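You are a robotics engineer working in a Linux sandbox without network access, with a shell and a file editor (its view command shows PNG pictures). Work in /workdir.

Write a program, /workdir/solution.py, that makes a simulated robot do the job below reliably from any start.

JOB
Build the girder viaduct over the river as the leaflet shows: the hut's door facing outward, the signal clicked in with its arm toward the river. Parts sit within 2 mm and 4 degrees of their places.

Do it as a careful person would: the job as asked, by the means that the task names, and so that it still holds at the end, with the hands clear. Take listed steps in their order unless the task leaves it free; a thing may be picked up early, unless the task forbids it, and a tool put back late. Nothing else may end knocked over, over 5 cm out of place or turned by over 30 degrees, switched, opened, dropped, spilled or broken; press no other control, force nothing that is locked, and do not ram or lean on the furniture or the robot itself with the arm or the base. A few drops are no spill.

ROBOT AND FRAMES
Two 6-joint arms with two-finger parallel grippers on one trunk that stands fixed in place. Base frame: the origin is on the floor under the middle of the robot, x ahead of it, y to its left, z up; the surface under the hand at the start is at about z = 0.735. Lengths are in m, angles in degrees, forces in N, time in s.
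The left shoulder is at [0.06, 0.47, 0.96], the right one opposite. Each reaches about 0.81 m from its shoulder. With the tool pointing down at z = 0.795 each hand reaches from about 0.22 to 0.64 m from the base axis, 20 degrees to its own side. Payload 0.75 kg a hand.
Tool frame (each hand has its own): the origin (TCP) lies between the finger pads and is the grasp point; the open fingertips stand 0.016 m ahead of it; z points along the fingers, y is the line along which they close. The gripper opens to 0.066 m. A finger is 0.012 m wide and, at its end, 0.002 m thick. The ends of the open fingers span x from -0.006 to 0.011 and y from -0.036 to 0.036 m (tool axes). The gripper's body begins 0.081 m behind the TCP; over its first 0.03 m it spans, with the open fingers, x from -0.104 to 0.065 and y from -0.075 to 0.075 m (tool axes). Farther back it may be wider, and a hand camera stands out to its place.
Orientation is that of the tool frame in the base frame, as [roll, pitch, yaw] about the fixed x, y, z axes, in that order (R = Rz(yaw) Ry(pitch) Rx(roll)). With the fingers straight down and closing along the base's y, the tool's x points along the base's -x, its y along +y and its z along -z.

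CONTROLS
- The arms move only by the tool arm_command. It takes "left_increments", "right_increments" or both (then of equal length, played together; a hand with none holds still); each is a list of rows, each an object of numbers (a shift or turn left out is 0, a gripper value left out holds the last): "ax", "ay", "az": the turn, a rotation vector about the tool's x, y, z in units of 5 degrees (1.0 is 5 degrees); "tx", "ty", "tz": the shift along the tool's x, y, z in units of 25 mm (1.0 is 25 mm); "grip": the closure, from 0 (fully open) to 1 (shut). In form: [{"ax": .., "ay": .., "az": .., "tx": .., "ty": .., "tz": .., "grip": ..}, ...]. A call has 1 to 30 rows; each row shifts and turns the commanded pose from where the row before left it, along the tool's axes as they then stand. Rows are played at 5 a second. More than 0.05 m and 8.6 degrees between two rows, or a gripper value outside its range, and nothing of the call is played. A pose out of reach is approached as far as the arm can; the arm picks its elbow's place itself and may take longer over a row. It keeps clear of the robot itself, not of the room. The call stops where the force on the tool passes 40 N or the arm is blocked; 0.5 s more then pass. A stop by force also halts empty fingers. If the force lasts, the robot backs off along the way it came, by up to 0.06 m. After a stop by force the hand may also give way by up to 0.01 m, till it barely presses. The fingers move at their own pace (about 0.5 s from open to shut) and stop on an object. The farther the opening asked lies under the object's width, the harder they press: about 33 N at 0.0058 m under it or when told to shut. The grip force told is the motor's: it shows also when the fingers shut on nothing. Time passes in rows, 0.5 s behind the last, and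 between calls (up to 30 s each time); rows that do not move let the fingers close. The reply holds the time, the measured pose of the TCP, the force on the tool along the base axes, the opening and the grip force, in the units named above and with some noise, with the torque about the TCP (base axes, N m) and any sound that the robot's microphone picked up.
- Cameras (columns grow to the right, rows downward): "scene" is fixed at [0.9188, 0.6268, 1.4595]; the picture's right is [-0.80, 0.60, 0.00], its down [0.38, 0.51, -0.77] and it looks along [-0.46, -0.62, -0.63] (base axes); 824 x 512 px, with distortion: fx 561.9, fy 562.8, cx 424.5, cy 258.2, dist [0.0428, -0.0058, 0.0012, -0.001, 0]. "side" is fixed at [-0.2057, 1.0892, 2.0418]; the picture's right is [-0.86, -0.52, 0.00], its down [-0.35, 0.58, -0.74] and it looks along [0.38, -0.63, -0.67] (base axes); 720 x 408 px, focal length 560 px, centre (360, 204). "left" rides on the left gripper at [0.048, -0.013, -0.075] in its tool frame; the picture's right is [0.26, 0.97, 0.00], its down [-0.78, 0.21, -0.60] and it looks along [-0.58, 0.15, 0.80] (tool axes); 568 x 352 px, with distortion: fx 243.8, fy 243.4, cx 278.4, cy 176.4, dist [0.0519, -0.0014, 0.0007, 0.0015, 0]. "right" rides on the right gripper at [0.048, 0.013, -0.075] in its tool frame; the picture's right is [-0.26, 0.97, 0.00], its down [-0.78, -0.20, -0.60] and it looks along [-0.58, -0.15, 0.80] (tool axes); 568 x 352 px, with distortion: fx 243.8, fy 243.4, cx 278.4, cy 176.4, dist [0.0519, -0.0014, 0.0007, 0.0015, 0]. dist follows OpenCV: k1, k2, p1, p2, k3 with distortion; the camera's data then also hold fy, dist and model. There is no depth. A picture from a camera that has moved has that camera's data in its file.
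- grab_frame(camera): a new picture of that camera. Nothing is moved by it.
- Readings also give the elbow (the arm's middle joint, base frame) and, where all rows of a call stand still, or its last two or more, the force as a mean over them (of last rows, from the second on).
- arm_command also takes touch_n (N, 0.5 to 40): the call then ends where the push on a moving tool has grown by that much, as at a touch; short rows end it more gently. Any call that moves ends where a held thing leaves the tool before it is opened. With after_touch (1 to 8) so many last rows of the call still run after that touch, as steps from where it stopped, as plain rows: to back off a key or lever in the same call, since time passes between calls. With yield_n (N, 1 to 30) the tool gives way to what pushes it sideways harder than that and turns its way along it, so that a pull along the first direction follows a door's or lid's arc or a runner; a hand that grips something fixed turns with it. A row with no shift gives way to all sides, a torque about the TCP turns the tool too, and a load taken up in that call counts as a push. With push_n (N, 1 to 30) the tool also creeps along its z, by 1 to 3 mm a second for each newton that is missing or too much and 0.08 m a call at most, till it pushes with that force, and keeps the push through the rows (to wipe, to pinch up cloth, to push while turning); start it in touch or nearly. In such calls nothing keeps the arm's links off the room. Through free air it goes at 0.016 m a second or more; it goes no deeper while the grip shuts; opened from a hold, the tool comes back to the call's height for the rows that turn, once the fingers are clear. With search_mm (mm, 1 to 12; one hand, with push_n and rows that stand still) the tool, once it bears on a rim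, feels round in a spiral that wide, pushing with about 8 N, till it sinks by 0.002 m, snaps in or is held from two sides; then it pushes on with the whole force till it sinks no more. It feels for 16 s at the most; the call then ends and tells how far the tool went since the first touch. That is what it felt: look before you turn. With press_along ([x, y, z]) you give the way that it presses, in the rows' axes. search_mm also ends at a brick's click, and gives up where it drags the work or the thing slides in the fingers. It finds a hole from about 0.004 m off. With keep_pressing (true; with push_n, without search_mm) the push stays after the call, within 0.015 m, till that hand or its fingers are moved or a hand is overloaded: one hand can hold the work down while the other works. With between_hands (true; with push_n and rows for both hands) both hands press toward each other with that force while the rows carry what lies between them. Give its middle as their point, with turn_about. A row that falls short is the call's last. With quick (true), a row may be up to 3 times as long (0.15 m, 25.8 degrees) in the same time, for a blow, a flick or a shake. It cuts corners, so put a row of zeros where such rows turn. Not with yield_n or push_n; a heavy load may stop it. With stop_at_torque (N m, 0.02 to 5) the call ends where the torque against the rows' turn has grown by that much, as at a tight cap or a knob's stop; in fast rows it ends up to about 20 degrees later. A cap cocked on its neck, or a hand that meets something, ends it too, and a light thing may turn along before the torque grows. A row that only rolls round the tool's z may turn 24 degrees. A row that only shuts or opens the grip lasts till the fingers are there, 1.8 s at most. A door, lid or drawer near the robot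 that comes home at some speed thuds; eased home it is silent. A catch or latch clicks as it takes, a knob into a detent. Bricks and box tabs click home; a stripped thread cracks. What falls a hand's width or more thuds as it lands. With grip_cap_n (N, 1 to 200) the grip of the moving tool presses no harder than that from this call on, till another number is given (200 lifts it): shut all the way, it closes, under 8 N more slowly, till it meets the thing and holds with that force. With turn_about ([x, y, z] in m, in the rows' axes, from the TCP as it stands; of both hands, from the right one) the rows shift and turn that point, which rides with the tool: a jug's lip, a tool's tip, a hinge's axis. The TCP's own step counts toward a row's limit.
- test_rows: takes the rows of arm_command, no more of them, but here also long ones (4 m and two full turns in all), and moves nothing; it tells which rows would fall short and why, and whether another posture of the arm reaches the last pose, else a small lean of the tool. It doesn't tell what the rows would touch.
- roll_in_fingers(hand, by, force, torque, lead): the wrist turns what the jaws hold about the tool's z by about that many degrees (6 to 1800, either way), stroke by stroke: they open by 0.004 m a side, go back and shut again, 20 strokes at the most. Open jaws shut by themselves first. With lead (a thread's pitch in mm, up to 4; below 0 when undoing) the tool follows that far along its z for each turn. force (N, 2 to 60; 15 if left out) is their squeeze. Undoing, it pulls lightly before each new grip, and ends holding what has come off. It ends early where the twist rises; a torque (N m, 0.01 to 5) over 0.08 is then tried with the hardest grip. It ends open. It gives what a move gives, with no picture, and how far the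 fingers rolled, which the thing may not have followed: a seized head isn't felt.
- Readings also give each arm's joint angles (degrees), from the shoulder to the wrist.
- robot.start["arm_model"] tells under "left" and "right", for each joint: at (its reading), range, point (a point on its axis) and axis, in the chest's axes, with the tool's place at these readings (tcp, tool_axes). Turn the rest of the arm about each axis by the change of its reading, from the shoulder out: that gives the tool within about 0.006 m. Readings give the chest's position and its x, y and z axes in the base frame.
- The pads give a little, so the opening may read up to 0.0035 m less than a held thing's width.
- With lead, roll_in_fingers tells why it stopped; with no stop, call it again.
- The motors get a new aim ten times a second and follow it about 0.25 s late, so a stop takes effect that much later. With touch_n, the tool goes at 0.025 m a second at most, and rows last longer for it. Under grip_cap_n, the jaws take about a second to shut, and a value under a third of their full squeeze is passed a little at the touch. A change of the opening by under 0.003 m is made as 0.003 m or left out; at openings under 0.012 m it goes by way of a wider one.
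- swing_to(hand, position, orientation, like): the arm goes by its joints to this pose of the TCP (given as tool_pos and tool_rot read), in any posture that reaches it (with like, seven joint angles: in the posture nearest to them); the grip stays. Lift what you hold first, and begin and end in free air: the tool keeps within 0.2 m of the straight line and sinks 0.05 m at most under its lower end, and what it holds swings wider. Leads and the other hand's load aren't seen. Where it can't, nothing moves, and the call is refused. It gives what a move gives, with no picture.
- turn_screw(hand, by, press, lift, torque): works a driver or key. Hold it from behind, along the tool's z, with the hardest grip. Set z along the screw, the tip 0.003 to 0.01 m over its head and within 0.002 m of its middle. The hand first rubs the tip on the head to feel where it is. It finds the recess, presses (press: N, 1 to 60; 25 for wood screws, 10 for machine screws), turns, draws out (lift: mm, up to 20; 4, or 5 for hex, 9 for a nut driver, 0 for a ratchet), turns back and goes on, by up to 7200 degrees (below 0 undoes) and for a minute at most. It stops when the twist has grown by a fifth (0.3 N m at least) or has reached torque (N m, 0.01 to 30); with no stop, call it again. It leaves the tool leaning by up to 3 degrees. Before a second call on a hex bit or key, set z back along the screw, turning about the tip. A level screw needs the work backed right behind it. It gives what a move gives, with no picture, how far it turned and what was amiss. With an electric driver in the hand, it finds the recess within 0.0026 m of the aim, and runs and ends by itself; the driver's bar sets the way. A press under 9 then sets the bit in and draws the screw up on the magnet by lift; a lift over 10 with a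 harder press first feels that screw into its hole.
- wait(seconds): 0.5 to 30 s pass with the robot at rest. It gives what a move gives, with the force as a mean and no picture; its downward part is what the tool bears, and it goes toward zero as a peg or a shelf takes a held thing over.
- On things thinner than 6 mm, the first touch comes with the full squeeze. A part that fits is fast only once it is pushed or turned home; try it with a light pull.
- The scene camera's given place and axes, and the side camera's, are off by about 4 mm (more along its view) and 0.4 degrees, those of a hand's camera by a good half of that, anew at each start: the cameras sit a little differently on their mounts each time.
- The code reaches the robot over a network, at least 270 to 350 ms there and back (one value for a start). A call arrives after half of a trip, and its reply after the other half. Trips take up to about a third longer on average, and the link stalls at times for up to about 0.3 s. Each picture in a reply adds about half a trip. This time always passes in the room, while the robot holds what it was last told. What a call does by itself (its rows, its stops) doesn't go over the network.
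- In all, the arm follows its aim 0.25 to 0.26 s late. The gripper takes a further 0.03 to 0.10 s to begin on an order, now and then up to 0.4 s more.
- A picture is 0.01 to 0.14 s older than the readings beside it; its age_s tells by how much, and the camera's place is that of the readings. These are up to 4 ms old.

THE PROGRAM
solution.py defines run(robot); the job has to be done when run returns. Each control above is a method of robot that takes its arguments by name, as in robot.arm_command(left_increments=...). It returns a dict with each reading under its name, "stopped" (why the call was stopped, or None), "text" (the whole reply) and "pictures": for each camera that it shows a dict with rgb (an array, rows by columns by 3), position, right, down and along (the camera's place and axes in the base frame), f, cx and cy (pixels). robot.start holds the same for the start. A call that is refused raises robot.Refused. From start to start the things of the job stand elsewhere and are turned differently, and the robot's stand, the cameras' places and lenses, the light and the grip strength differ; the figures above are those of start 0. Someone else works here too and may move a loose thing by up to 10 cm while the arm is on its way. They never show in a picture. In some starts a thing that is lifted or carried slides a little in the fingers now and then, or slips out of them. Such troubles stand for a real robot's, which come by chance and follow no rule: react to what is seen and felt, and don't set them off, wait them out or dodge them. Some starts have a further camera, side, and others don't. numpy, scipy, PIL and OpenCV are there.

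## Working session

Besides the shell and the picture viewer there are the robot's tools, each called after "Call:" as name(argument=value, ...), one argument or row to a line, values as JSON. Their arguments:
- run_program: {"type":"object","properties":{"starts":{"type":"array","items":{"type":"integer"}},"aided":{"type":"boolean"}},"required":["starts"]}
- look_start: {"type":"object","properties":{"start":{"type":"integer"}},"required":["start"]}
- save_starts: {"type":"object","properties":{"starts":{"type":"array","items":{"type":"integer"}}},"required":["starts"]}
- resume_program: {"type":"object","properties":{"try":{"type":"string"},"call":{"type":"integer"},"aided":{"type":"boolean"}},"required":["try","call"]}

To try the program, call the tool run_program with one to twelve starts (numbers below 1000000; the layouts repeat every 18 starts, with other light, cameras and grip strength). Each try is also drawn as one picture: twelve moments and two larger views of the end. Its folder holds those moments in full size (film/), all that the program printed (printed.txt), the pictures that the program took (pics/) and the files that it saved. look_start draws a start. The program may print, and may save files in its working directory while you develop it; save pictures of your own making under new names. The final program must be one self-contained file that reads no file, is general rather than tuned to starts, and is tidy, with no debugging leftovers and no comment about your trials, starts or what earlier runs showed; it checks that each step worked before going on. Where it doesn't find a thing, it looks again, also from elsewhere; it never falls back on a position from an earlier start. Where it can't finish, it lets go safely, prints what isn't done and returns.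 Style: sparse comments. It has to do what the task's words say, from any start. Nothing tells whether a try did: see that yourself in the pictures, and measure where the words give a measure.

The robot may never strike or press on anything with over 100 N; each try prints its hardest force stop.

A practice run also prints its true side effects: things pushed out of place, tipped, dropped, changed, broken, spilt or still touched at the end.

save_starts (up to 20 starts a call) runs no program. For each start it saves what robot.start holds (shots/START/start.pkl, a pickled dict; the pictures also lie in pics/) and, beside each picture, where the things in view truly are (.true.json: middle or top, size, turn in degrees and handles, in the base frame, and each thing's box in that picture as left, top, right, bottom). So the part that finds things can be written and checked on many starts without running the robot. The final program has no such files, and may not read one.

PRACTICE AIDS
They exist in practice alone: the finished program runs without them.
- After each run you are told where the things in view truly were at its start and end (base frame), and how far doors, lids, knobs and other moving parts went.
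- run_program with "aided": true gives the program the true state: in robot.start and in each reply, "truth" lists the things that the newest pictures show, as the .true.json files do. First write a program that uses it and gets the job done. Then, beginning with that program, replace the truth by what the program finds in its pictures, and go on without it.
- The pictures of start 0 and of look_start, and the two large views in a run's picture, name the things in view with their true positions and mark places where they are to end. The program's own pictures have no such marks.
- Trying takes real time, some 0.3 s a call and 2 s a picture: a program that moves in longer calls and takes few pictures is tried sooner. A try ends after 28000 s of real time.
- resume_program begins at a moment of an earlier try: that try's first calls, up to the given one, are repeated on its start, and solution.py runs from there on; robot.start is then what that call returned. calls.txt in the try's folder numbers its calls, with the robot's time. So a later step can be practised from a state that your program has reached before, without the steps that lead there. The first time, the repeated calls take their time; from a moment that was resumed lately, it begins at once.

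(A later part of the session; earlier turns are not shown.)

```bash
cd /workdir; cat src/h_space.py src/k_plan.py src/f_arm.py
```

```text
# ---------------------------------------------------------------- free space

CELL, CORNER, CELLS = 1.5, np.array([0.0, -900.0]), (732, 1200)
MARGINS = np.array([1.5, 3, 6, 12, 24, 48])
HEADROOM = np.array([0.8, 2, 5, 10, 20, 40])


def studs(solids, spacing):
    """Points on the faces of these solids, about so far apart."""
    points = []
    for v in solids:
        sizes = [np.linalg.norm(v[EDGES[k:k + 4, 0]] - v[EDGES[k:k + 4, 1]], axis=1).max() for k in (0, 4, 8)]
        t = np.array(list(itertools.product(*(np.linspace(0, 1, int(size / spacing) + 2) for size in sizes))))
        t = t[(t % 1 == 0).any(1)]
        points.append(np.where(CORNERS, t[:, None], 1 - t[:, None]).prod(2) @ v)
    points = np.concatenate(points)
    return points[np.unique(np.round(points / (0.4 * spacing)), axis=0, return_index=True)[1]]


def depth_in(solids, points):
    """How deep each point lies in these solids; outside, at most minus its distance."""
    normals, offsets = planes_of(solids)
    flat = points.reshape(-1, 3)
    depth = np.full(len(flat), -1e9)
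    for n, d in zip(normals, offsets):
        depth = np.maximum(depth, (d - flat @ n.T).min(1))
    return depth.reshape(points.shape[:-1])


FINGER_STUDS = {s: (studs(FINGERS[s].solids[:1], 5), studs(FINGERS[s].solids[1:], 11)) for s in SIDES}
PALM_STUDS = {hand: studs(PALMS[hand].solids, 17) for hand in HANDS}
PART_STUDS = {kind: studs(MODELS[kind].solids, 8) for kind in KIT}


def probe(hand, width, load=None):
    """Points of a gripper and of its load in the tool's frame, and the number of the margin that each needs."""
    groups = [(points + (0, s * width / 2, 0), level) for s in SIDES for level, points in enumerate(FINGER_STUDS[s])]
    groups.append((PALM_STUDS[hand], 2))
    if load is not None:
        groups.append((apply(load[1], PART_STUDS[load[0]]), 0))
    return np.concatenate([g[0] for g in groups]), np.concatenate([np.full(len(g[0]), g[1]) for g in groups])


def stamp(height, model, T):
    normals = model.normals @ T[:3, :3].T
    for corners, n, d in zip(apply(T, model.solids), normals, model.offsets + normals @ T[:3, 3]):
        low = np.clip((corners.min(0)[:2] - CORNER) / CELL - 1, 0, CELLS).astype(int)
        high = np.clip((corners.max(0)[:2] - CORNER) / CELL + 2, 0, CELLS).astype(int)
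        x, y = (CORNER[k] + CELL * (np.arange(low[k], high[k]) + 0.5) for k in (0, 1))
        up = np.where(np.abs(n[:, 2]) < 1e-3, 1e-3, n[:, 2])
        d = d + 0.5 * (1 - np.abs(up))
        z = ((d[:, None] - n[:, :1] * x)[:, :, None] - (n[:, 1:2] * y)[:, None]) / up[:, None, None]
        top = np.minimum(z[up > 0].min(0), corners[:, 2].max())
        patch = height[low[0]:high[0], low[1]:high[1]]
        np.maximum(patch, np.where(top >= z[up < 0].max(0), top, 0), out=patch)


class Terrain:
    """The height of all that is on the table, widened by each of the margins."""

    def __init__(self, ground, posed):
        height = ground.copy()
        for model, T in posed:
            stamp(height, model, T)
        self.bare, layers = height, []
        for grow in np.diff(np.r_[0, MARGINS]) / CELL:
            shape = (cv2.MORPH_ELLIPSE, (int(2 * grow) + 1,) * 2) if grow < 5 else (cv2.MORPH_RECT, (int(1.8 * grow) | 1,) * 2)
            layers.append(cv2.dilate(layers[-1] if layers else height, cv2.getStructuringElement(*shape)))
        self.layers = np.array(layers)

    @staticmethod
    def cells(points):
        return tuple(np.clip((points[..., k] - CORNER[k]) / CELL, 0, CELLS[k] - 1).astype(int) for k in (0, 1))

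    def room(self, poses, points, levels):
        """How far these points could sink at each pose before one of them comes within its margin of something."""
        levels = np.minimum(levels, len(MARGINS) - 1)
        points = apply(np.float32(poses), np.float32(points))
        return (points[..., 2] - HEADROOM[levels] - self.layers[(levels, *self.cells(points))]).min(-1)


# ---------------------------------------------------------------- planning

RUN_UP = 36.0
GAPS = (7.0, 4.0)  # between an open finger and the part
PASS = 9.0  # the cost of a change of hands
GRASPS = {}


def backed(T, distance):
    return shifted(T, -distance * T[..., :3, 2])


def leaned(T, pivots, angle):
    """These tool poses, tipped sideways about these points."""
    R = expm(unit(np.cross(UP, T[:, :3, 1])) * angle)
    return frame(R, pivots - (R @ pivots[..., None])[..., 0]) @ T


def gripper_solids(hand, width):
    return np.concatenate([FINGERS[s].solids + (0, s * width / 2, 0) for s in SIDES] + [PALMS[hand].solids])


def overlap(kind, G, opening):
    """How deep a gripper in these poses on a part reaches into it."""
    bulk = MODELS[kind].solids[np.ptp(MODELS[kind].solids, axis=1).min(1) > 1.4]
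    tips = np.concatenate([FINGER_STUDS[s][0][::2] + (0, s * opening / 2, 0) for s in SIDES])
    marks = PART_STUDS[kind][::1 + len(PART_STUDS[kind]) // 130]
    return np.maximum(depth_in(bulk, apply(G, tips)).max(1), depth_in(gripper_solids("left", opening), apply(inv(G), marks)).max(1))


def grasps(kind):
    """Poses of the tool on a part that hold it and can be backed out of, with their widths and costs."""
    if kind not in GRASPS:
        centre, found = FILLING[kind].mean(0), []
        for axis, width, points in HOLDS[kind]:
            angle, k = np.array(list(itertools.product(range(0, 360, 10), range(len(points))))).T
            R = np.roll(np.eye(3), axis - 1, 0) @ rot(1, angle * DEG)
            R, pinch = np.r_[R, R @ rot(2, np.pi)], np.array(points, float)[np.tile(k, 2)]
            G = frame(R, pinch - R @ PINCH)
            for back, opening, depth in ((0, width, 1.3), (12, width + 8, -1), (24, width + 8, -1)):
                free = overlap(kind, backed(G, back), opening) < depth
                G, pinch = G[free], pinch[free]
            lever = np.linalg.norm((pinch - centre) * (1, 1, 0.3), axis=1)
            found.append((G, np.full(len(G), width), (lever / 22) ** 2 + (width > 50)))
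        GRASPS[kind] = [np.concatenate(column) for column in zip(*found)]
    return GRASPS[kind]


def strain(arm, T):
    """The cost of taking these tool poses, by how near the joints come to their limits."""
    q = arm.solve(T)
    room = leeway(q) / DEG
    return np.where(room > 0, 3 * np.maximum(1 - room / 18, 0) ** 2 + 2 * np.maximum(5 - room, 0) + (q[..., 3] / 1.5) ** 2, np.inf)


def access(arm, T, widths, terrain):
    """The cost of reaching into these tool poses and of lifting from them, and the gap that the open fingers can have."""
    cost = np.max([strain(arm, U) for U in (T, backed(T, RUN_UP), shifted(T, RUN_UP * UP))], 0)
    gap = np.full(len(T), GAPS[0])
    for width in np.unique(widths):
        k = np.nonzero(np.isfinite(cost) & (widths == width))[0]
        shut = terrain.room(T[k], *probe(arm.hand, width)) > 0
        cost[k[~shut]], k = np.inf, k[shut]

        def free(k, spare, extra):
            points, levels = probe(arm.hand, width + 2 * spare)
            ok = np.ones(len(k), bool)
            for back, more in ((0, 0), (0.4 * RUN_UP, 0), (RUN_UP, 1)):
                ok[ok] = terrain.room(backed(T[k[ok]], back), points, levels + np.where(levels, extra, 0) + more) > 0
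            return ok

        tight = k[~free(k, GAPS[0], 0)]
        gap[tight] = GAPS[1]
        cost[tight] += np.where(free(tight, GAPS[1], 0), 4, np.inf)
        k = np.setdiff1d(k, tight)
        for extra, price in ((1, 2), (2, 0.7)):
            ok = free(k, GAPS[0], extra)
            cost[k[~ok]] += price
            k = k[ok]
    return cost, gap


class Reach:
    """For each grasp the best way in which an arm can bring it to a part at this pose, leaning sideways if it has to."""

    def __init__(self, arm, kind, pose, poses, widths, terrain, picking):
        straight = pose @ poses
        self.cost, self.gaps = access(arm, straight, widths, terrain)
        pivots = apply(straight, PINCH[None])[:, 0] if picking else np.tile(pose[:3, 3], (len(poses), 1))
        self.tools = straight.copy()
        leans = (6, 12, 19, 26) if picking else (4, 8, 12, 16) if "girder" in kind else (3, 6)
        for lean in np.outer(leans, SIDES).ravel():
            price = abs(lean) * (0.4 if picking or "girder" in kind else 1)
            k = np.nonzero(self.cost > price + 2)[0]
            if not len(k):
                break
            T = leaned(straight[k], pivots[k], lean * DEG)
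            cost, gaps = access(arm, T, widths[k], terrain)
            for i in np.nonzero(cost + price < self.cost[k])[0]:
                fingers = inv(pose) @ np.array([backed(T[i], back) for back in (0, 12)])
                if not picking or overlap(kind, fingers, min(widths[k[i]] + 2 * gaps[i], OPEN)).max() < -2:
                    self.cost[k[i]], self.gaps[k[i]], self.tools[k[i]] = cost[i] + price, gaps[i], T[i]


class Plan:
    """The cheapest way to take a part from where it is to one of some goals, passing it from hand to hand as often as needed."""

    def __init__(self, rig, body, goals, terrain, passes=3):
        self.rig, self.body, self.terrain, self.air = rig, body, terrain, None
        self.poses, self.widths, self.costs = grasps(body.kind)
        if body.arm:
            self.poses, self.widths = np.r_[self.poses, [inv(body.local)]], np.r_[self.widths, body.arm.gripped]
            self.costs = np.r_[self.costs, 0]
        self.picks, self.ends, layer = {}, {}, {}
        for arm in rig.arms.values():
            if body.arm:
                cost = np.r_[np.full(len(self.costs) - 1, np.inf), 0 if arm is body.arm else np.inf]
            else:
                self.picks[arm] = Reach(arm, body.kind, body.pose, self.poses, self.widths, terrain, True)
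                cost = self.picks[arm].cost + 0.3 * self.costs + self.grudge(arm, "take")
            layer[arm] = cost, [[(arm, k, None)] for k in range(len(cost))]
        self.cost, self.legs = np.inf, []
        for count in range(passes + 1):
            for arm, (so_far, legs) in layer.items():
                k = np.nonzero(so_far < self.cost)[0]
                for goal in goals if len(k) else ():
                    end = Reach(arm, body.kind, goal, self.poses[k], self.widths[k], terrain, False)
                    total = so_far[k] + end.cost + (self.costs + 40 * (self.widths < 6) + self.grudge(arm, "set"))[k]
                    i = total.argmin()
                    if total[i] < self.cost:
                        self.cost, self.legs, self.gap = total[i], legs[k[i]], end.gaps[i]
                        self.goal, self.end = goal, end.tools[i] @ inv(self.poses[k[i]])
            if self.cost < PASS * (count + 1) + 3 or count == passes:
                break
            layer = {rig.other(arm): self.passed(arm, *state) for arm, state in layer.items()}

    def grudge(self, arm, deed):
        """A cost for grasps like those with which this deed has failed before."""
        failed = [G for a, d, G in self.body.failures if a is arm and d == deed]
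        return sum((7 * (np.abs((self.poses - G)[:, :3] * (1, 1, 1, 0.03)).max((1, 2)) < 0.25) for G in failed), 0 * self.costs)

    def meetings(self):
        """Poses of the part between the two shoulders, over the mat, at which it could change hands."""
        front = self.rig.world.board.pose[0, 3] - 150
        places = [(x, y, MAT + z) for x, y, z in ((front, 0, 100), (front, -90, 120), (front, 90, 120), (front - 20, 0, 170))]
        R = Rotation.random(1200, random_state=1).as_matrix()
        air = frame(R, np.tile(places, (300, 1)) - R @ self.body.model.middle)
        return air[self.terrain.room(air, PART_STUDS[self.body.kind], np.array(4)) > 0]

    def aloft(self, arm, k):
        """For each meeting and each of these grasps, the cost of holding the part there."""
        cost = np.zeros((len(self.air), len(k)), np.float32)
        bulk = PALMS[arm.hand].solids.reshape(-1, 3)
        for n in np.array_split(np.arange(len(self.air)), 1 + len(k) // 40):
            T = self.air[n, None] @ self.poses[k]
            own = np.maximum(strain(arm, T), strain(arm, backed(T, RUN_UP))) + 0.01 * (self.air[n, None, 2, 3] - MAT)
            ok = np.isfinite(own)
            own[ok] += np.where(self.terrain.room(backed(T[ok], 15), bulk, np.array(4)) > 0, 0, np.inf)
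            cost[n] = own
        return cost

    def passed(self, giver, so_far, legs):
        """The cost of each grasp of the other hand after one more pass, and the legs that lead to it."""
        taker = self.rig.other(giver)
        best, ways = np.full(len(so_far), np.inf), [None] * len(so_far)
        sources = []
        for k in np.argsort(so_far)[:min(600, np.isfinite(so_far).sum())]:
            apart = np.abs((self.poses[sources] - self.poses[k])[:, :3] * (1, 1, 1, 0.03)).max((1, 2), initial=0)
            if len(sources) < 70 and (apart > 0.25).all():
                sources.append(k)
        if not sources:
            return best, ways
        takes = np.arange(len(grasps(self.body.kind)[0]))
        if self.air is None:
            self.air = self.meetings()
            self.holding = {arm: self.aloft(arm, np.arange(len(self.poses))) for arm in (giver, taker)}
        fee = PASS + 0.3 * self.costs[takes] + self.grudge(taker, "pass")[takes]
        for k in sources:
            both = self.holding[taker][:, takes] + self.holding[giver][:, k, None]
            total = so_far[k] + fee + both.min(0, initial=np.inf)
            n = np.nonzero((total < best[takes]) & (self.poses[takes, :3, 2] @ self.poses[k, :3, 2] < 0.4))[0]
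            apart = self.apart(giver, k, n)
            total[n] += np.where(apart > 5, 0.3 * np.maximum(14 - apart, 0), np.inf)
            for i in n[total[n] < best[n]]:
                best[i], ways[i] = total[i], legs[k] + [(taker, i, self.air[both[:, i].argmin()])]
        return best, ways

    def apart(self, giver, k, takes):
        """The least distance between the grippers when a part goes from one of these grasps to the others."""
        least = np.full(len(takes), 99.0)
        for width in np.unique(self.widths[takes]):
            for giving, taking in ((0, 2 * GAPS[0]), (2 * GAPS[0], 0)):
                n = np.nonzero((self.widths[takes] == width) & (least > 5))[0]
                points = apply(inv(self.poses[k]) @ self.poses[takes[n]], probe(self.rig.other(giver).hand, width + taking)[0][::4])
                solids = gripper_solids(giver.hand, self.widths[k] + giving)
                near = ((points > solids.min((0, 1)) - 15) & (points < solids.max((0, 1)) + 15)).all(2)
                distance = np.full(near.shape, 99.0)
                distance[near] = -depth_in(solids, points[near])
                least[n] = np.minimum(least[n], distance.min(1))
        return least


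# ---------------------------------------------------------------- arms

ELBOW, FORE, REACH = np.array([60.0, 0.0, 300.0]), 300.0, 199.7  # shoulder to elbow, to wrist, to the TCP
UPPER = np.linalg.norm(ELBOW)
KINK = np.arctan2(ELBOW[0], ELBOW[2])
LOWEST = np.array([-100, -60, 14, -150, 15, -171]) * DEG  # clear of the stops and of the singular postures
HIGHEST = np.array([100, 68.5, 152, 150, 122, 171]) * DEG
OPEN = 66.0
PINCH = np.array([3.4, 0, 15.0])  # where the fingers bear on a part, in the tool's frame
STICTION = np.array([0.15, 0.7, 0.3, 0.3, 0.3, 0.3]) * DEG  # how far a joint trails its command
SAG = np.array([0, -0.35, 0, 0, 0, 0]) * DEG
STIFFNESS = np.array([60, 260, 160, 25, 85, 25]) * 1000  # N mm to the radian


def chain(q):
    """Frames of the upper arm, the forearm, the wrist and the tool, seen from the shoulder."""
    upper = rot(2, q[..., 0]) @ rot(1, q[..., 1])
    fore = upper @ rot(1, q[..., 2] - np.pi / 2)
    wrist = fore @ rot(0, q[..., 3])
    tool = wrist @ rot(1, q[..., 4]) @ rot(0, q[..., 5]) @ rot(1, np.pi / 2)
    elbow = upper @ ELBOW
    centre = elbow + FORE * fore[..., 0]
    return (frame(upper @ rot(1, KINK - np.pi / 2)), frame(fore, elbow), frame(wrist, centre),
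            frame(tool, centre + REACH * tool[..., 2]))


def forward(q):
    return chain(q)[3]


def inverse(T):
    """Joint angles for tool poses seen from the shoulder; beyond its reach the elbow comes out straight."""
    w = T[..., :3, 3] - REACH * T[..., :3, 2]
    d = np.clip(np.linalg.norm(w, axis=-1), 20, UPPER + FORE - 1e-6)
    waist = np.arctan2(w[..., 1], w[..., 0])
    lean = np.arctan2(np.hypot(w[..., 0], w[..., 1]), w[..., 2])
    shoulder = lean - np.arccos((UPPER ** 2 + d * d - FORE ** 2) / (2 * UPPER * d)) - KINK
    elbow = np.pi + KINK - np.arccos((UPPER ** 2 + FORE ** 2 - d * d) / (2 * UPPER * FORE))
    M = np.swapaxes(rot(2, waist) @ rot(1, shoulder + elbow - np.pi / 2), -1, -2) @ T[..., :3, :3] @ rot(1, -np.pi / 2)
    return np.stack([waist, shoulder, elbow, np.arctan2(M[..., 1, 0], -M[..., 2, 0]),
                     np.arccos(np.clip(M[..., 0, 0], -1, 1)), np.arctan2(M[..., 0, 1], M[..., 0, 2])], -1)


def leeway(q):
    """How far the joints are from the ends of their useful ranges; the elbow counts from 12 degrees short of straight."""
    low = np.maximum(LOWEST, [-9, -9, KINK + 12 * DEG, -9, -9, -9])
    return np.minimum(q - low, HIGHEST - q).min(-1)


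class Rigid:
    """An estimated pose: in the base frame, or in the tool frame of the arm that carries it."""

    def __init__(self, local=None, arm=None):
        self.local, self.arm, self.slot = local, arm, None

    @property
    def pose(self):
        return self.arm.pose() @ self.local if self.arm else self.local


class Arm:
    """What an arm's motors read, what they were told, and how the true arm differs from that."""

    def __init__(self, hand, start):
        self.hand = hand
        self.shoulder = 1000 * (np.array(start["chest position"]) + start["arm_model"][hand]["point"][1])
        self.base = Rigid(frame(None, self.shoulder))
        self.bias, self.slack = np.zeros((2, 6))
        self.slot = self.held = self.gripped = None
        self.free = True  # not pressed off its aim by a touch
        self.dip = 0  # how far it is about to go down, which the other arm has to allow for
        self.read(start)
        self.aim = self.arrival = self.joints  # arrival: as the last move ended, before the joints crept on
        self.drag = np.zeros(6)  # the friction that each joint has taken up, from -1 to 1
        self.camera = Rigid(inv(self.pose()) @ given_pose(start["pictures"][hand]), self)

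    def read(self, reply):
        R = Rotation.from_euler("xyz", reply[self.hand + "_tool_rot"], degrees=True).as_matrix()
        self.joints = inverse(frame(R, 1000 * np.array(reply[self.hand + "_tool_pos"]) - self.shoulder))
        self.width = 1000 * reply[self.hand + "_width"]

    def frames(self, q=None):
        return [self.base.local @ T for T in chain((self.joints if q is None else q) + self.bias + self.slack)]

    def pose(self, q=None):
        return self.frames(q)[3]

    def solve(self, T):
        return inverse(inv(self.base.local) @ T) - self.bias - self.slack

    def jacobian(self):
        upper, fore, wrist, tool = self.frames()
        axes = np.array([self.base.local[:3, 2], upper[:3, 1], fore[:3, 1], fore[:3, 0], wrist[:3, 1], tool[:3, 2]])
        pivots = np.array([T[:3, 3] for T in (upper, upper, fore, wrist, wrist, wrist)])
        return np.r_[np.cross(axes, tool[:3, 3] - pivots).T, axes.T]

    def solids(self, own_view=False):
        upper, fore, _, tool = self.frames()
        posed = [(FINGERS[s], tool @ frame(None, (0, s * self.width / 2, 0))) for s in SIDES]
        return posed if own_view else posed + [(PALMS[self.hand], tool), (FOREARM, fore), (UPPER_ARM, upper)]
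```

```bash
cd /workdir; cat src/d_parts.py src/e_view.py
```

```text
# ---------------------------------------------------------------- the kit

MAT, TABLE = 744.0, 735.0
SIDES = (-1, 1)
GAUGE = 14  # girders, slots and pin holes lie this far from the middle line
POCKETS = {  # middle, rim height and size, in the river scene's frame
    "hut": ((-158, -47, 36), (30.5, 20.5)), "near abutment": ((-158, 0, 36), (38.5, 52.5)),
    "tall pier": ((-62, 0, 10), (22.5, 46.5)), "low pier": ((62, 0, 26), (22.5, 46.5)),
    "signal": ((158, -47, 36), (14.5, 14.5)), "far abutment": ((158, 0, 36), (38.5, 52.5)),
}
POCKET_DEPTH = 6
HOLDER = (-240, -65, 0)  # the signal's, on the board


def river_scene():
    profile = [(-186, 36), (-128, 36), (-92, 10), (14, 10), (42, 26), (90, 26), (128, 36), (186, 36)]
    pieces = [(box(372, 124, (0, 4)), "black")]
    for (x0, z0), (x1, z1) in zip(profile, profile[1:]):
        skin, y = "water" if z0 == z1 == 10 else "grass", -62
        for (u, v, _), (length, width) in POCKETS.values():
            if x0 < u < x1:
                xs, ys = about(u, length), about(v, width)
                pieces += [(box((x0, x1), (y, ys[0]), (4, z0)), skin), (box((x0, xs[0]), ys, (4, z0)), skin),
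                           (box((xs[1], x1), ys, (4, z0)), skin),
                           (box(xs, ys, (3, z0 - POCKET_DEPTH + 0.1)), "mud" if skin == "water" else "plaster")]
                y = ys[1]
        rest = box((x0, x1), (y, 62), (4, z0))
        rest[5::2, 2] = z1
        pieces.append((rest, skin))
    for x, y, z, r in ((-166, 52, 36, 6.5), (-112, 50, 24, 6), (-120, -47, 30, 5), (30, -50, 19, 5.5),
                       (108, 52, 31, 7), (150, 50, 36, 6.5)):
        pieces.append((loft(about(x, 2.2 * r), about(y, 2.2 * r), z - 3, about(x, 1.3 * r), about(y, 1.3 * r), z + 1.5 * r),
                       "bush", False))
    return pieces


def rim(x, y, length, width, height):
    return [piece for s in SIDES for piece in (
        (box(about(x, length + 7), about(y + s * (width / 2 + 1.75), 3.5), (0, height)), "wood"),
        (box(about(x + s * (length / 2 + 1.75), 3.5), about(y, width), (0, height)), "wood"))]


def baseboard():
    """The mat with its holders and cleats, in the river scene's frame."""
    pieces = [(box(760, (-205, 315), (TABLE - MAT, -1)), "wood"), (box(752, (-201, 311), (-1, 0)), "mat")]
    for x, length in ((-140, 87), (0, 122), (140, 87)):
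        pieces += rim(x, -160, length + 2.4, 10.4, 4) + rim(x, -112, length + 2.4, 10.4, 4)
    for s in SIDES:
        pieces += [(box(224, about(s * 66.5, 8), (0, 5)), "wood"), (box(about(s * 190.5, 8), 68, (0, 5)), "wood")]
    return pieces + rim(*HOLDER[:2], 16.4, 16.4, 6)


def leaflet():
    return [(loft(420, (116, 119), 0, 420, (281, 284), 246), "card"),
            (loft(330, (119, 290), 0, 330, (281, 290), 240), "card")]


def pier(height):
    seat = height - 6
    pieces = [(box(21.8, 45.8, (0, 9)), "stone"), (loft(20.6, 44.6, 9, 18.4, 42.4, seat - 5), "stone"),
              (box(28, 52, (seat - 5, seat)), "cap"), (box(28, 19, (seat, height)), "cap")]
    for s in SIDES:
        pieces += [(box(28, (s * 18.5, s * 26), (seat, height)), "cap"),
                   (box(1.2, about(s * GAUGE, 9), (seat, height - 1)), "cap")]
    return pieces


def abutment():
    """Its step faces along x."""
    pieces = [(box(38, 52, (0, 40)), "stone"), (box((-19, 7), 52, (40, 66)), "stone"), (box((7, 19), 19, (40, 46)), "stone")]
    for s in SIDES:
        pieces += [(box((7, 19), (s * 18.5, s * 26), (40, 46)), "stone"), (box((-19, 7), (s * 21, s * 26), (66, 72)), "cap"),
                   (box(about(4 * s - 6, 3), 30, (66, 67.3)), "sleeper"),
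                   (box((-19, 7), about(s * 8.75, 1), (67.3, 69.5)), "rail", False)]
    return pieces


def girder(length, paint):
    return [(box(length, 8, (0, 20)), paint), (box(2.8, 2.8, (20, 26)), paint)]


def deck(length, sleepers):
    pieces = [(box(length, 40, (0, 6)), "ballast")]
    for s in SIDES:
        pieces += [(box(length, (s * 20, s * 22), (0, 12)), "iron"), (box(4.8, about(s * GAUGE, 4.8), (-0.05, 6.05)), "black"),
                   (box(length, about(s * 8.75, 1), (7.2, 9.5)), "rail", False)]
    return pieces + [(box(about(8.0 * (k - (sleepers - 1) / 2), 3), 30, (6, 7.2)), "sleeper") for k in range(sleepers)]


def hut():
    """Its door faces along -y."""
    return [(box(30, 20, (0, 30)), "brick"), (loft(32, 22, 30, 32, 0.05, 38), "slate"),
            (box(about(10, 4), about(3, 4), (33, 43)), "brick"), (box((-11, -2), (-10.3, -10), (6, 27.5)), "door"),
            (box((2.7, 12.3), (-10.3, -10), (15, 26.4)), "white"), (box((3.9, 11.1), (-10.4, -10), (16.2, 25.2)), "slate", False)]


def signal():
    """Its arm points along -x."""
    return [(box(14, 14, (0, 26)), "black"), (loft(5, 5, 26, 3.6, 3.6, 108), "white"),
            (loft(3.2, 3.2, 108, 0.2, 0.2, 118), "black"), (box((-22.3, 7), (-3.5, -2), (96, 102)), "red"),
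            (box((-18.2, -15), (-3.6, -1.9), (95.9, 102.1)), "white")]


def finger(side):
    """One finger of a shut gripper, in the tool's frame."""
    def section(z):
        t = (16 - z) / 58
        return -1.6 - 21.6 * t, 8.4 + 11.6 * t, (side * 6.24 * t, side * (3.5 + 17 * t))

    tip, fork, waist, root = (section(z) for z in (16, -6, -42, -54))
    solids = [loft(fork[:2], fork[2], -6, tip[:2], tip[2], 16),
              loft((waist[0], -13.7), waist[2], -42, (fork[0], 3.1), fork[2], -6),
              loft((10, waist[1]), waist[2], -42, (3.1, fork[1]), fork[2], -6),
              loft((root[0], -19), root[2], -54, (waist[0], -13.7), waist[2], -42),
              loft((15, 29), (side * 6, side * 25), -50, (10, 21.5), (side * 5.5, side * 21.5), -41),
              box((19, 29), (side * 6.5, side * 25.5), (-58, -50)), box((-28, 22), (side * 7, side * 26), (-81, -54))]
    return [(solid, "finger", k < 3) for k, solid in enumerate(solids)]


def palm(side):
    """The gripper behind its fingers, in the tool's frame: rail, motor, camera and camera bracket."""
    return [(solid, "finger", False) for solid in (
        box((-28, 22), 152, (-105, -81)), box((-26, 26), 50, (-222, -105)),
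        box((43, 66), about(-13 * side, 24), (-97, -69)), loft((-98, -26), 46, -150, (-105, -66), 46, -94))]


def link(length, thickness):
    return Model([(box((-25, length + 25), thickness, thickness), "finger", False)])


MODELS = {kind: Model(pieces) for kind, pieces in {
    "river scene": river_scene(), "tall pier": pier(72), "low pier": pier(56), "abutment": abutment(),
    "long girder": girder(122, "red"), "short girder": girder(87, "blue"), "long deck": deck(123, 14),
    "short deck": deck(87, 10), "hut": hut(), "signal": signal()}.items()}
MODELS.update(board=Model(baseboard(), 3), leaflet=Model(leaflet(), 5))
KIT = {"tall pier": 1, "low pier": 1, "abutment": 2, "long girder": 2, "short girder": 4, "long deck": 1,
       "short deck": 2, "hut": 1, "signal": 1}
TWINS = {kind: frame(rot(2, [0] if kind in ("abutment", "hut", "signal") else [0, np.pi])) for kind in KIT}
HOLDS = {  # the axis along which the fingers close, the width there, and the points to pinch
    "abutment": [(1, 52, [(-6, 0, 56), (-6, 0, 44), (-8, 0, 30), (8, 0, 33), (0, 0, 16)]),
                 (0, 26, [(-6, y, 56) for y in (-13, 0, 13)]), (0, 38, [(0, y, z) for y in (-15, 15) for z in (16, 30)])],
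    "hut": [(0, 30, [(0, 0, 21), (0, 0, 10)]), (1, 20, [(x, 0, z) for x in (-7, 0, 7) for z in (10, 21)])],
    "signal": [(axis, width, [(0, 0, z) for z in zs]) for axis in (0, 1) for width, zs in ((14, [17]), (4.5, [40, 60, 82]))],
}
for name, top in (("tall pier", 72), ("low pier", 56)):
    HOLDS[name] = [(0, 28, [(0, 0, top - 7)]), (1, 52, [(0, 0, top - 6.5)]), (1, 43.8, [(0, 0, 18)]),
                   (0, 19.5, [(0, y, z) for y in (-11, 11) for z in (18, top - 26)])]
for name, xs in (("long", (-50, -36, -24, -12, 0, 12, 24, 36, 50)), ("short", (-33, -22, -11, 0, 11, 22, 33))):
    HOLDS[name + " girder"] = [(1, 8, [(x, 0, 11) for x in xs]), (2, 20, [(x, 0, 10) for x in xs if abs(x) > 20])]
    HOLDS[name + " deck"] = [(1, 44, [(x, 0, 5.5) for x in xs])]
LEAFLET = [(kind, frame(rot(2, turn * DEG), place)) for kind, place, turn in [
    ("tall pier", (-62, 0, 4), 0), ("low pier", (62, 0, 20), 0), ("abutment", (-158, 0, 30), 0), ("abutment", (158, 0, 30), 180),
    *[("long girder", (0, v, 70), 0) for v in (GAUGE, -GAUGE)],
    *[("short girder", (u, v, 70), 0) for u in (-106.8, 106.8) for v in (GAUGE, -GAUGE)],
    ("long deck", (0, 0, 90), 0), ("short deck", (-106.8, 0, 90), 0), ("short deck", (106.8, 0, 90), 0),
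    ("hut", (-158, -47, 30), 0), ("signal", (158, -47, 30), 0)]]
BEARERS = {4: (0, 1), 5: (0, 1), 6: (0, 2), 7: (0, 2), 8: (1, 3), 9: (1, 3), 10: (4, 5), 11: (6, 7), 12: (8, 9)}  # by step
FINGERS = {s: Model(finger(s)) for s in SIDES}
PALMS = {"left": Model(palm(1)), "right": Model(palm(-1))}
UPPER_ARM, FOREARM = link(306, 70), link(300, 56)
COLUMN = Model([(box(150, 150, (-130, 40)), "finger", False)])


def filling(model):
    points = np.random.default_rng(0).uniform(model.low, model.high, (6000, 3))
    return points[model.inside(points) >= 0]


def resting_poses(kind):
    """The ways in which a part can lie, upright first, each with its centre over the origin and its angle of tipping."""
    centre = FILLING[kind].mean(0)
    corners = MODELS[kind].solids[MODELS[kind].material != MATERIALS.index("black") if "deck" in kind else ...].reshape(-1, 3)
    rests, downs = [], []
    for down in sorted(ConvexHull(corners).equations[:, :3], key=lambda n: n[2]):
        R = Rotation.align_vectors([-UP], [down])[0].as_matrix()
        points = (corners - centre) @ R.T
        height = -points[:, 2].min()
        sole = ConvexHull(points[points[:, 2] < 0.05 - height, :2], qhull_options="QJ")
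        tipping = np.arctan2(-sole.equations[:, 2].max(), height)
        if tipping > 3 * DEG and all(down @ known < 0.99 for known in downs):
            downs += list(TWINS[kind][:, :3, :3] @ down)
            rests.append((frame(R, height * UP - R @ centre), tipping))
    return rests


FILLING = {kind: filling(MODELS[kind]) for kind in KIT}
RESTS = {kind: resting_poses(kind) for kind in KIT}


# ---------------------------------------------------------------- pictures and edges

BINS = 8
CHANNELS = np.array([[0.3, 0.5, 0.2], [0.9, -0.9, 0.0], [-0.3, -0.3, 0.6]], np.float32)


def given_pose(picture):
    return frame(squared(np.c_[picture["right"], picture["down"], picture["along"]]),
                 np.array(picture["position"]) * 1000)


class View:
    """An undistorted picture with the pose of its camera."""

    def __init__(self, picture, pose=None):
        rgb = np.asarray(picture["rgb"])
        self.pose = given_pose(picture) if pose is None else pose
        self.f = picture["f"]
        self.centre = np.array([picture["cx"], picture["cy"]]) - 0.5
        self.size = np.array(rgb.shape[1::-1])
        given = np.array([[self.f, 0, self.centre[0]], [0, picture.get("fy", self.f), self.centre[1]], [0, 0, 1]])
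        ideal = given.copy()
        ideal[1, 1] = self.f
        u, v = cv2.initUndistortRectifyMap(given, np.array(picture.get("dist", np.zeros(5)), float), None, ideal,
                                           tuple(map(int, self.size)), cv2.CV_32FC1)
        self.rgb = cv2.remap(rgb.astype(np.float32), u, v, cv2.INTER_CUBIC, borderMode=cv2.BORDER_REPLICATE)
        self.valid = (u > 3) & (u < self.size[0] - 4) & (v > 4) & (v < self.size[1] - 4)
        self.grain = np.median(np.linalg.norm((self.rgb[::4, 2::2] - self.rgb[::4, :-2:2]) @ CHANNELS.T, axis=2))
        self.distances, self.maps = None, {}

    def rays(self, pixels):
        return np.c_[(pixels - self.centre) / self.f, np.ones(len(pixels))]

    def project(self, points):
        local = (points - self.pose[:3, 3]) @ self.pose[:3, :3]
        depth = local[..., 2]
        return local[..., :2] / np.maximum(depth, 1e-3)[..., None] * self.f + self.centre, depth

    def index(self, pixels):
        """Rows and columns of these pixels, kept within the picture."""
        return (np.clip(pixels[..., 1] + 0.5, 0, self.size[1] - 1).astype(int),
                np.clip(pixels[..., 0] + 0.5, 0, self.size[0] - 1).astype(int))

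    def shows(self, pixels):
        return self.valid[self.index(pixels)]

    def colours(self, pixels):
        flat = pixels.reshape(len(pixels), -1, 2).astype(np.float32)
        return cv2.remap(self.rgb, flat, None, cv2.INTER_LINEAR,
                         borderMode=cv2.BORDER_REPLICATE).reshape(pixels.shape[:-1] + (3,))

    def edge_map(self, width):
        """For each direction, how near each pixel is to an edge, less what clutter gives by chance."""
        if self.distances is None:
            smooth = cv2.GaussianBlur(self.rgb, (0, 0), 0.7) @ CHANNELS.T
            gain = 110 / (cv2.GaussianBlur(smooth[..., 0], (0, 0), 2) + 25)[..., None]
            gx, gy = (cv2.Sobel(smooth, cv2.CV_32F, *d) * gain for d in ((1, 0), (0, 1)))
            angle = 0.5 * np.arctan2(2 * (gx * gy).sum(2), (gx * gx - gy * gy).sum(2))
            size = np.sqrt((gx * gx + gy * gy).sum(2))
            edge = cv2.Canny((size * np.cos(angle)).astype(np.int16), (size * np.sin(angle)).astype(np.int16),
                             20, 42, L2gradient=True) > 0
            edge &= self.valid
            turn = angle / np.pi * BINS
            self.distances = np.array([8 * cv2.distanceTransform(
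                (~(edge & (np.abs((turn - k + BINS / 2) % BINS - BINS / 2) < 0.95))).astype(np.uint8), cv2.DIST_L2, 3)
                for k in range(BINS)]).clip(0, 255).astype(np.uint8)
        if width not in self.maps:
            near = np.float32(100 * np.exp(-0.5 * (np.arange(256) / 8 / width) ** 2))[self.distances]
            span = int(6 * width + 9)
            self.maps[width] = np.array([np.rint(m - 0.7 * cv2.blur(m, (span, span))) for m in near], np.int8) * self.valid
        return self.maps[width]


class Edges:
    """The points on a posed model's edges that a view should show."""

    def __init__(self, stage, model, T, gap=3.5):
        view = self.view = stage.view
        X = apply(T, model.points)
        pixel, depth = view.project(X)
        tangent = view.project(X + 0.05 * model.along @ T[:3, :3].T)[0] - pixel
        scale = np.linalg.norm(tangent, axis=1) / 0.05 + 1e-6
        stride = np.ceil(gap / (scale * model.step)).astype(int)
        k = np.nonzero((depth > 20) & view.shows(pixel) & (model.rank % stride == stride // 2)
                       & (model.to_end * scale > 1.2))[0]
        normal = unit(tangent[k] @ [[0, 1], [-1, 0]])
        taps = pixel[k] + np.array([0, -0.9, 0.9, -2.4, 2.4])[:, None, None] * normal
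        hit, solid, side = stage.cast(taps.reshape(-1, 2))
        hit, tones = hit.reshape(5, -1), stage.tones(solid, side).reshape(5, -1, 3)
        known = solid.reshape(5, -1) >= 0
        clear = (hit[0] > depth[k] - 0.4) & (hit[1:].min(0) > depth[k] * 0.955 - 2)
        clean = (np.abs(tones[1] - tones[3]).max(1) < 0.03) & (np.abs(tones[2] - tones[4]).max(1) < 0.03)
        face = np.where(solid >= 0, solid * 6 + side, -1).reshape(5, -1)
        crease = (face[1] != face[2])
        ok = clear & crease
        k = self.index = k[ok]
        self.points, self.pixel, self.normal, self.depth = X[k], pixel[k], normal[ok], depth[k]
        self.line = model.line[k]
        self.step = (tones[2] - tones[1])[ok]
        self.known = (known[1] & known[2])[ok]
        self.clean = clean[ok]
        self.contrast = np.where(self.known, np.clip(np.linalg.norm(self.step * (1, 2, 2), axis=1) / 0.3, 0.3, 1), 0.7)
        self.bin = np.round(np.arctan2(self.normal[:, 1], self.normal[:, 0]) / np.pi * BINS).astype(int) % BINS
        slope = np.c_[self.normal, -(self.normal * (self.pixel - view.centre)).sum(1) / view.f]
        pull = slope * (view.f / self.depth)[:, None] @ view.pose[:3, :3].T
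        self.jacobian = np.c_[pull, np.cross(self.points - T[:3, 3], pull)]

    def __len__(self):
        return len(self.index)

    def measure(self, reach):
        """Finds up to three likely edges across each point: their offsets in pixels, and their credit."""
        self.found, self.credit = np.zeros((2, len(self), 3))
        if not len(self):
            return self
        s = np.arange(-reach - 2, reach + 2.1, 0.5)
        across = self.pixel[:, None] + s[:, None] * self.normal[:, None]
        tangent = self.normal[:, None] @ [[0, 1], [-1, 0]]
        profile = sum(self.view.colours(across + a * tangent) for a in (-1.2, 0, 1.2)) / 3
        slope = (profile[:, 3:-1] + 0.7 * profile[:, 4:] - profile[:, 1:-3] - 0.7 * profile[:, :-4]) @ CHANNELS.T
        size = np.linalg.norm(slope, axis=2)
        before, at, after = size[:, 1:-3], size[:, 2:-2], size[:, 3:-1]
        where = s[4:-4] + 0.25 * (before - after) / np.minimum(before + after - 2 * at, -1e-6)
        tone = tone_of(profile)
        step = tone[:, 7:-1] - tone[:, 1:-7]
        strength = (at / np.hypot(0.05 * (profile[:, 4:-4].mean(2) + 25), 2.2 * self.view.grain)) ** 3
        wanted = 0.8 * self.step[:, None]
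        slack = np.array([0.25, 0.06, 0.07]) + 0.45 * np.abs(wanted) + 0.1 * np.abs(step[..., :1])
        agree = np.where(self.known[:, None], np.exp(-0.3 * (((step - wanted) / slack) ** 2).sum(2)), 0.6)
        credit = (at >= before) * (at > after) * strength / (1 + strength) * (0.08 + 0.92 * agree)
        credit *= self.view.shows(across[:, 4:-4])
        best = np.argsort(-credit, 1)[:, :3]
        self.credit = np.take_along_axis(credit, best, 1)
        self.found = np.take_along_axis(where, best, 1) * (self.credit > 0)
        return self

    def match(self, shift, width):
        """Weight and mean offset of the found edges, given how far each point is thought to have moved."""
        odds = self.credit * np.exp(-0.5 * ((self.found - shift[:, None]) / width) ** 2)
        total = odds.sum(1)
        return total / (total + 0.15), (odds * self.found).sum(1) / (total + 1e-12)

    def precision(self, weight, width):
        """Weights for a least-squares fit; the points of one edge share their errors."""
        count = np.bincount(self.line, weight, 1)[self.line]
        shared = 0.12 ** 2 + (0.08 * self.view.f / self.depth) ** 2 + np.where(self.clean, 0, 0.3 ** 2)
        return weight / (0.3 * width ** 2 + 0.05 + 0.5 * count * shared)

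    def information(self, shift, width):
        weight, target = self.match(shift, width)
        return self.precision(weight, width), target

    def support(self, shift=None, width=0.8):
        """The share of the expected edges that is there."""
        weight = self.match(np.zeros(len(self)) if shift is None else shift, width)[0]
        return weight @ self.contrast / (self.contrast.sum() + 2)


def sweep(groups, origin, cov, rng, count=700):
    """Random search for the nudge about origin that best lays edge points on the pictures' edges."""
    root = np.linalg.cholesky(cov + 1e-12 * np.eye(6))
    sets, wander = [], []
    for e in groups:
        if len(e):
            k = rng.permutation(len(e))[:max(8, int(330 * len(e) / sum(map(len, groups))))]
            arm = e.points[k] - origin
            moved = e.points[k] + 0.01 * (root.T[:, None, :3] + np.cross(root.T[:, None, 3:], arm))
            slope = ((e.view.project(moved)[0] - e.pixel[k]) / 0.01).reshape(6, -1).astype(np.float32)
            sets.append((e, k, slope))
            wander.append(slope)
    wander = np.concatenate(wander, 1)
    metric = 2 * wander @ wander.T / wander.shape[1]
    mass = sum(e.contrast[k].sum() for e, k, _ in sets)
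    tries = rng.standard_normal((3 * count, 6)) * 1.2
    tries[0] = 0
    widths = [w for w in (6, 6, 3, 3) if np.trace(metric) > 1.5 * w * w] + [1.5, 1.5, 1.5]
    for n, width in enumerate(widths):
        score = -0.002 * (tries ** 2).sum(1)
        for e, k, slope in sets:
            rows, cols = e.view.index(e.pixel[k].astype(np.float32) + (tries.astype(np.float32) @ slope).reshape(len(tries), -1, 2))
            score += e.view.edge_map(width)[e.bin[k], rows, cols] @ e.contrast[k] / (100 * mass)
        order = np.argsort(-score)[:250]
        peaks = [order[0]]
        for i in order:
            d = tries[peaks] - tries[i]
            if len(peaks) < 14 and np.einsum("ni,ij,nj->n", d, metric, d).min() > (0.9 * width) ** 2:
                peaks.append(i)
        if n == len(widths) - 1:
            return tries[peaks] @ root.T, score[peaks]
        jitter = np.linalg.cholesky(np.linalg.inv(1.5 * np.eye(6) + metric / (0.55 * width) ** 2))
        parents = np.array(peaks)[(rng.random(count) ** 2 * len(peaks)).astype(int)]
        tries = np.r_[tries[peaks], tries[parents] + rng.standard_normal((count, 6)) @ jitter.T * rng.uniform(0.3, 1.2, (count, 1))]
```

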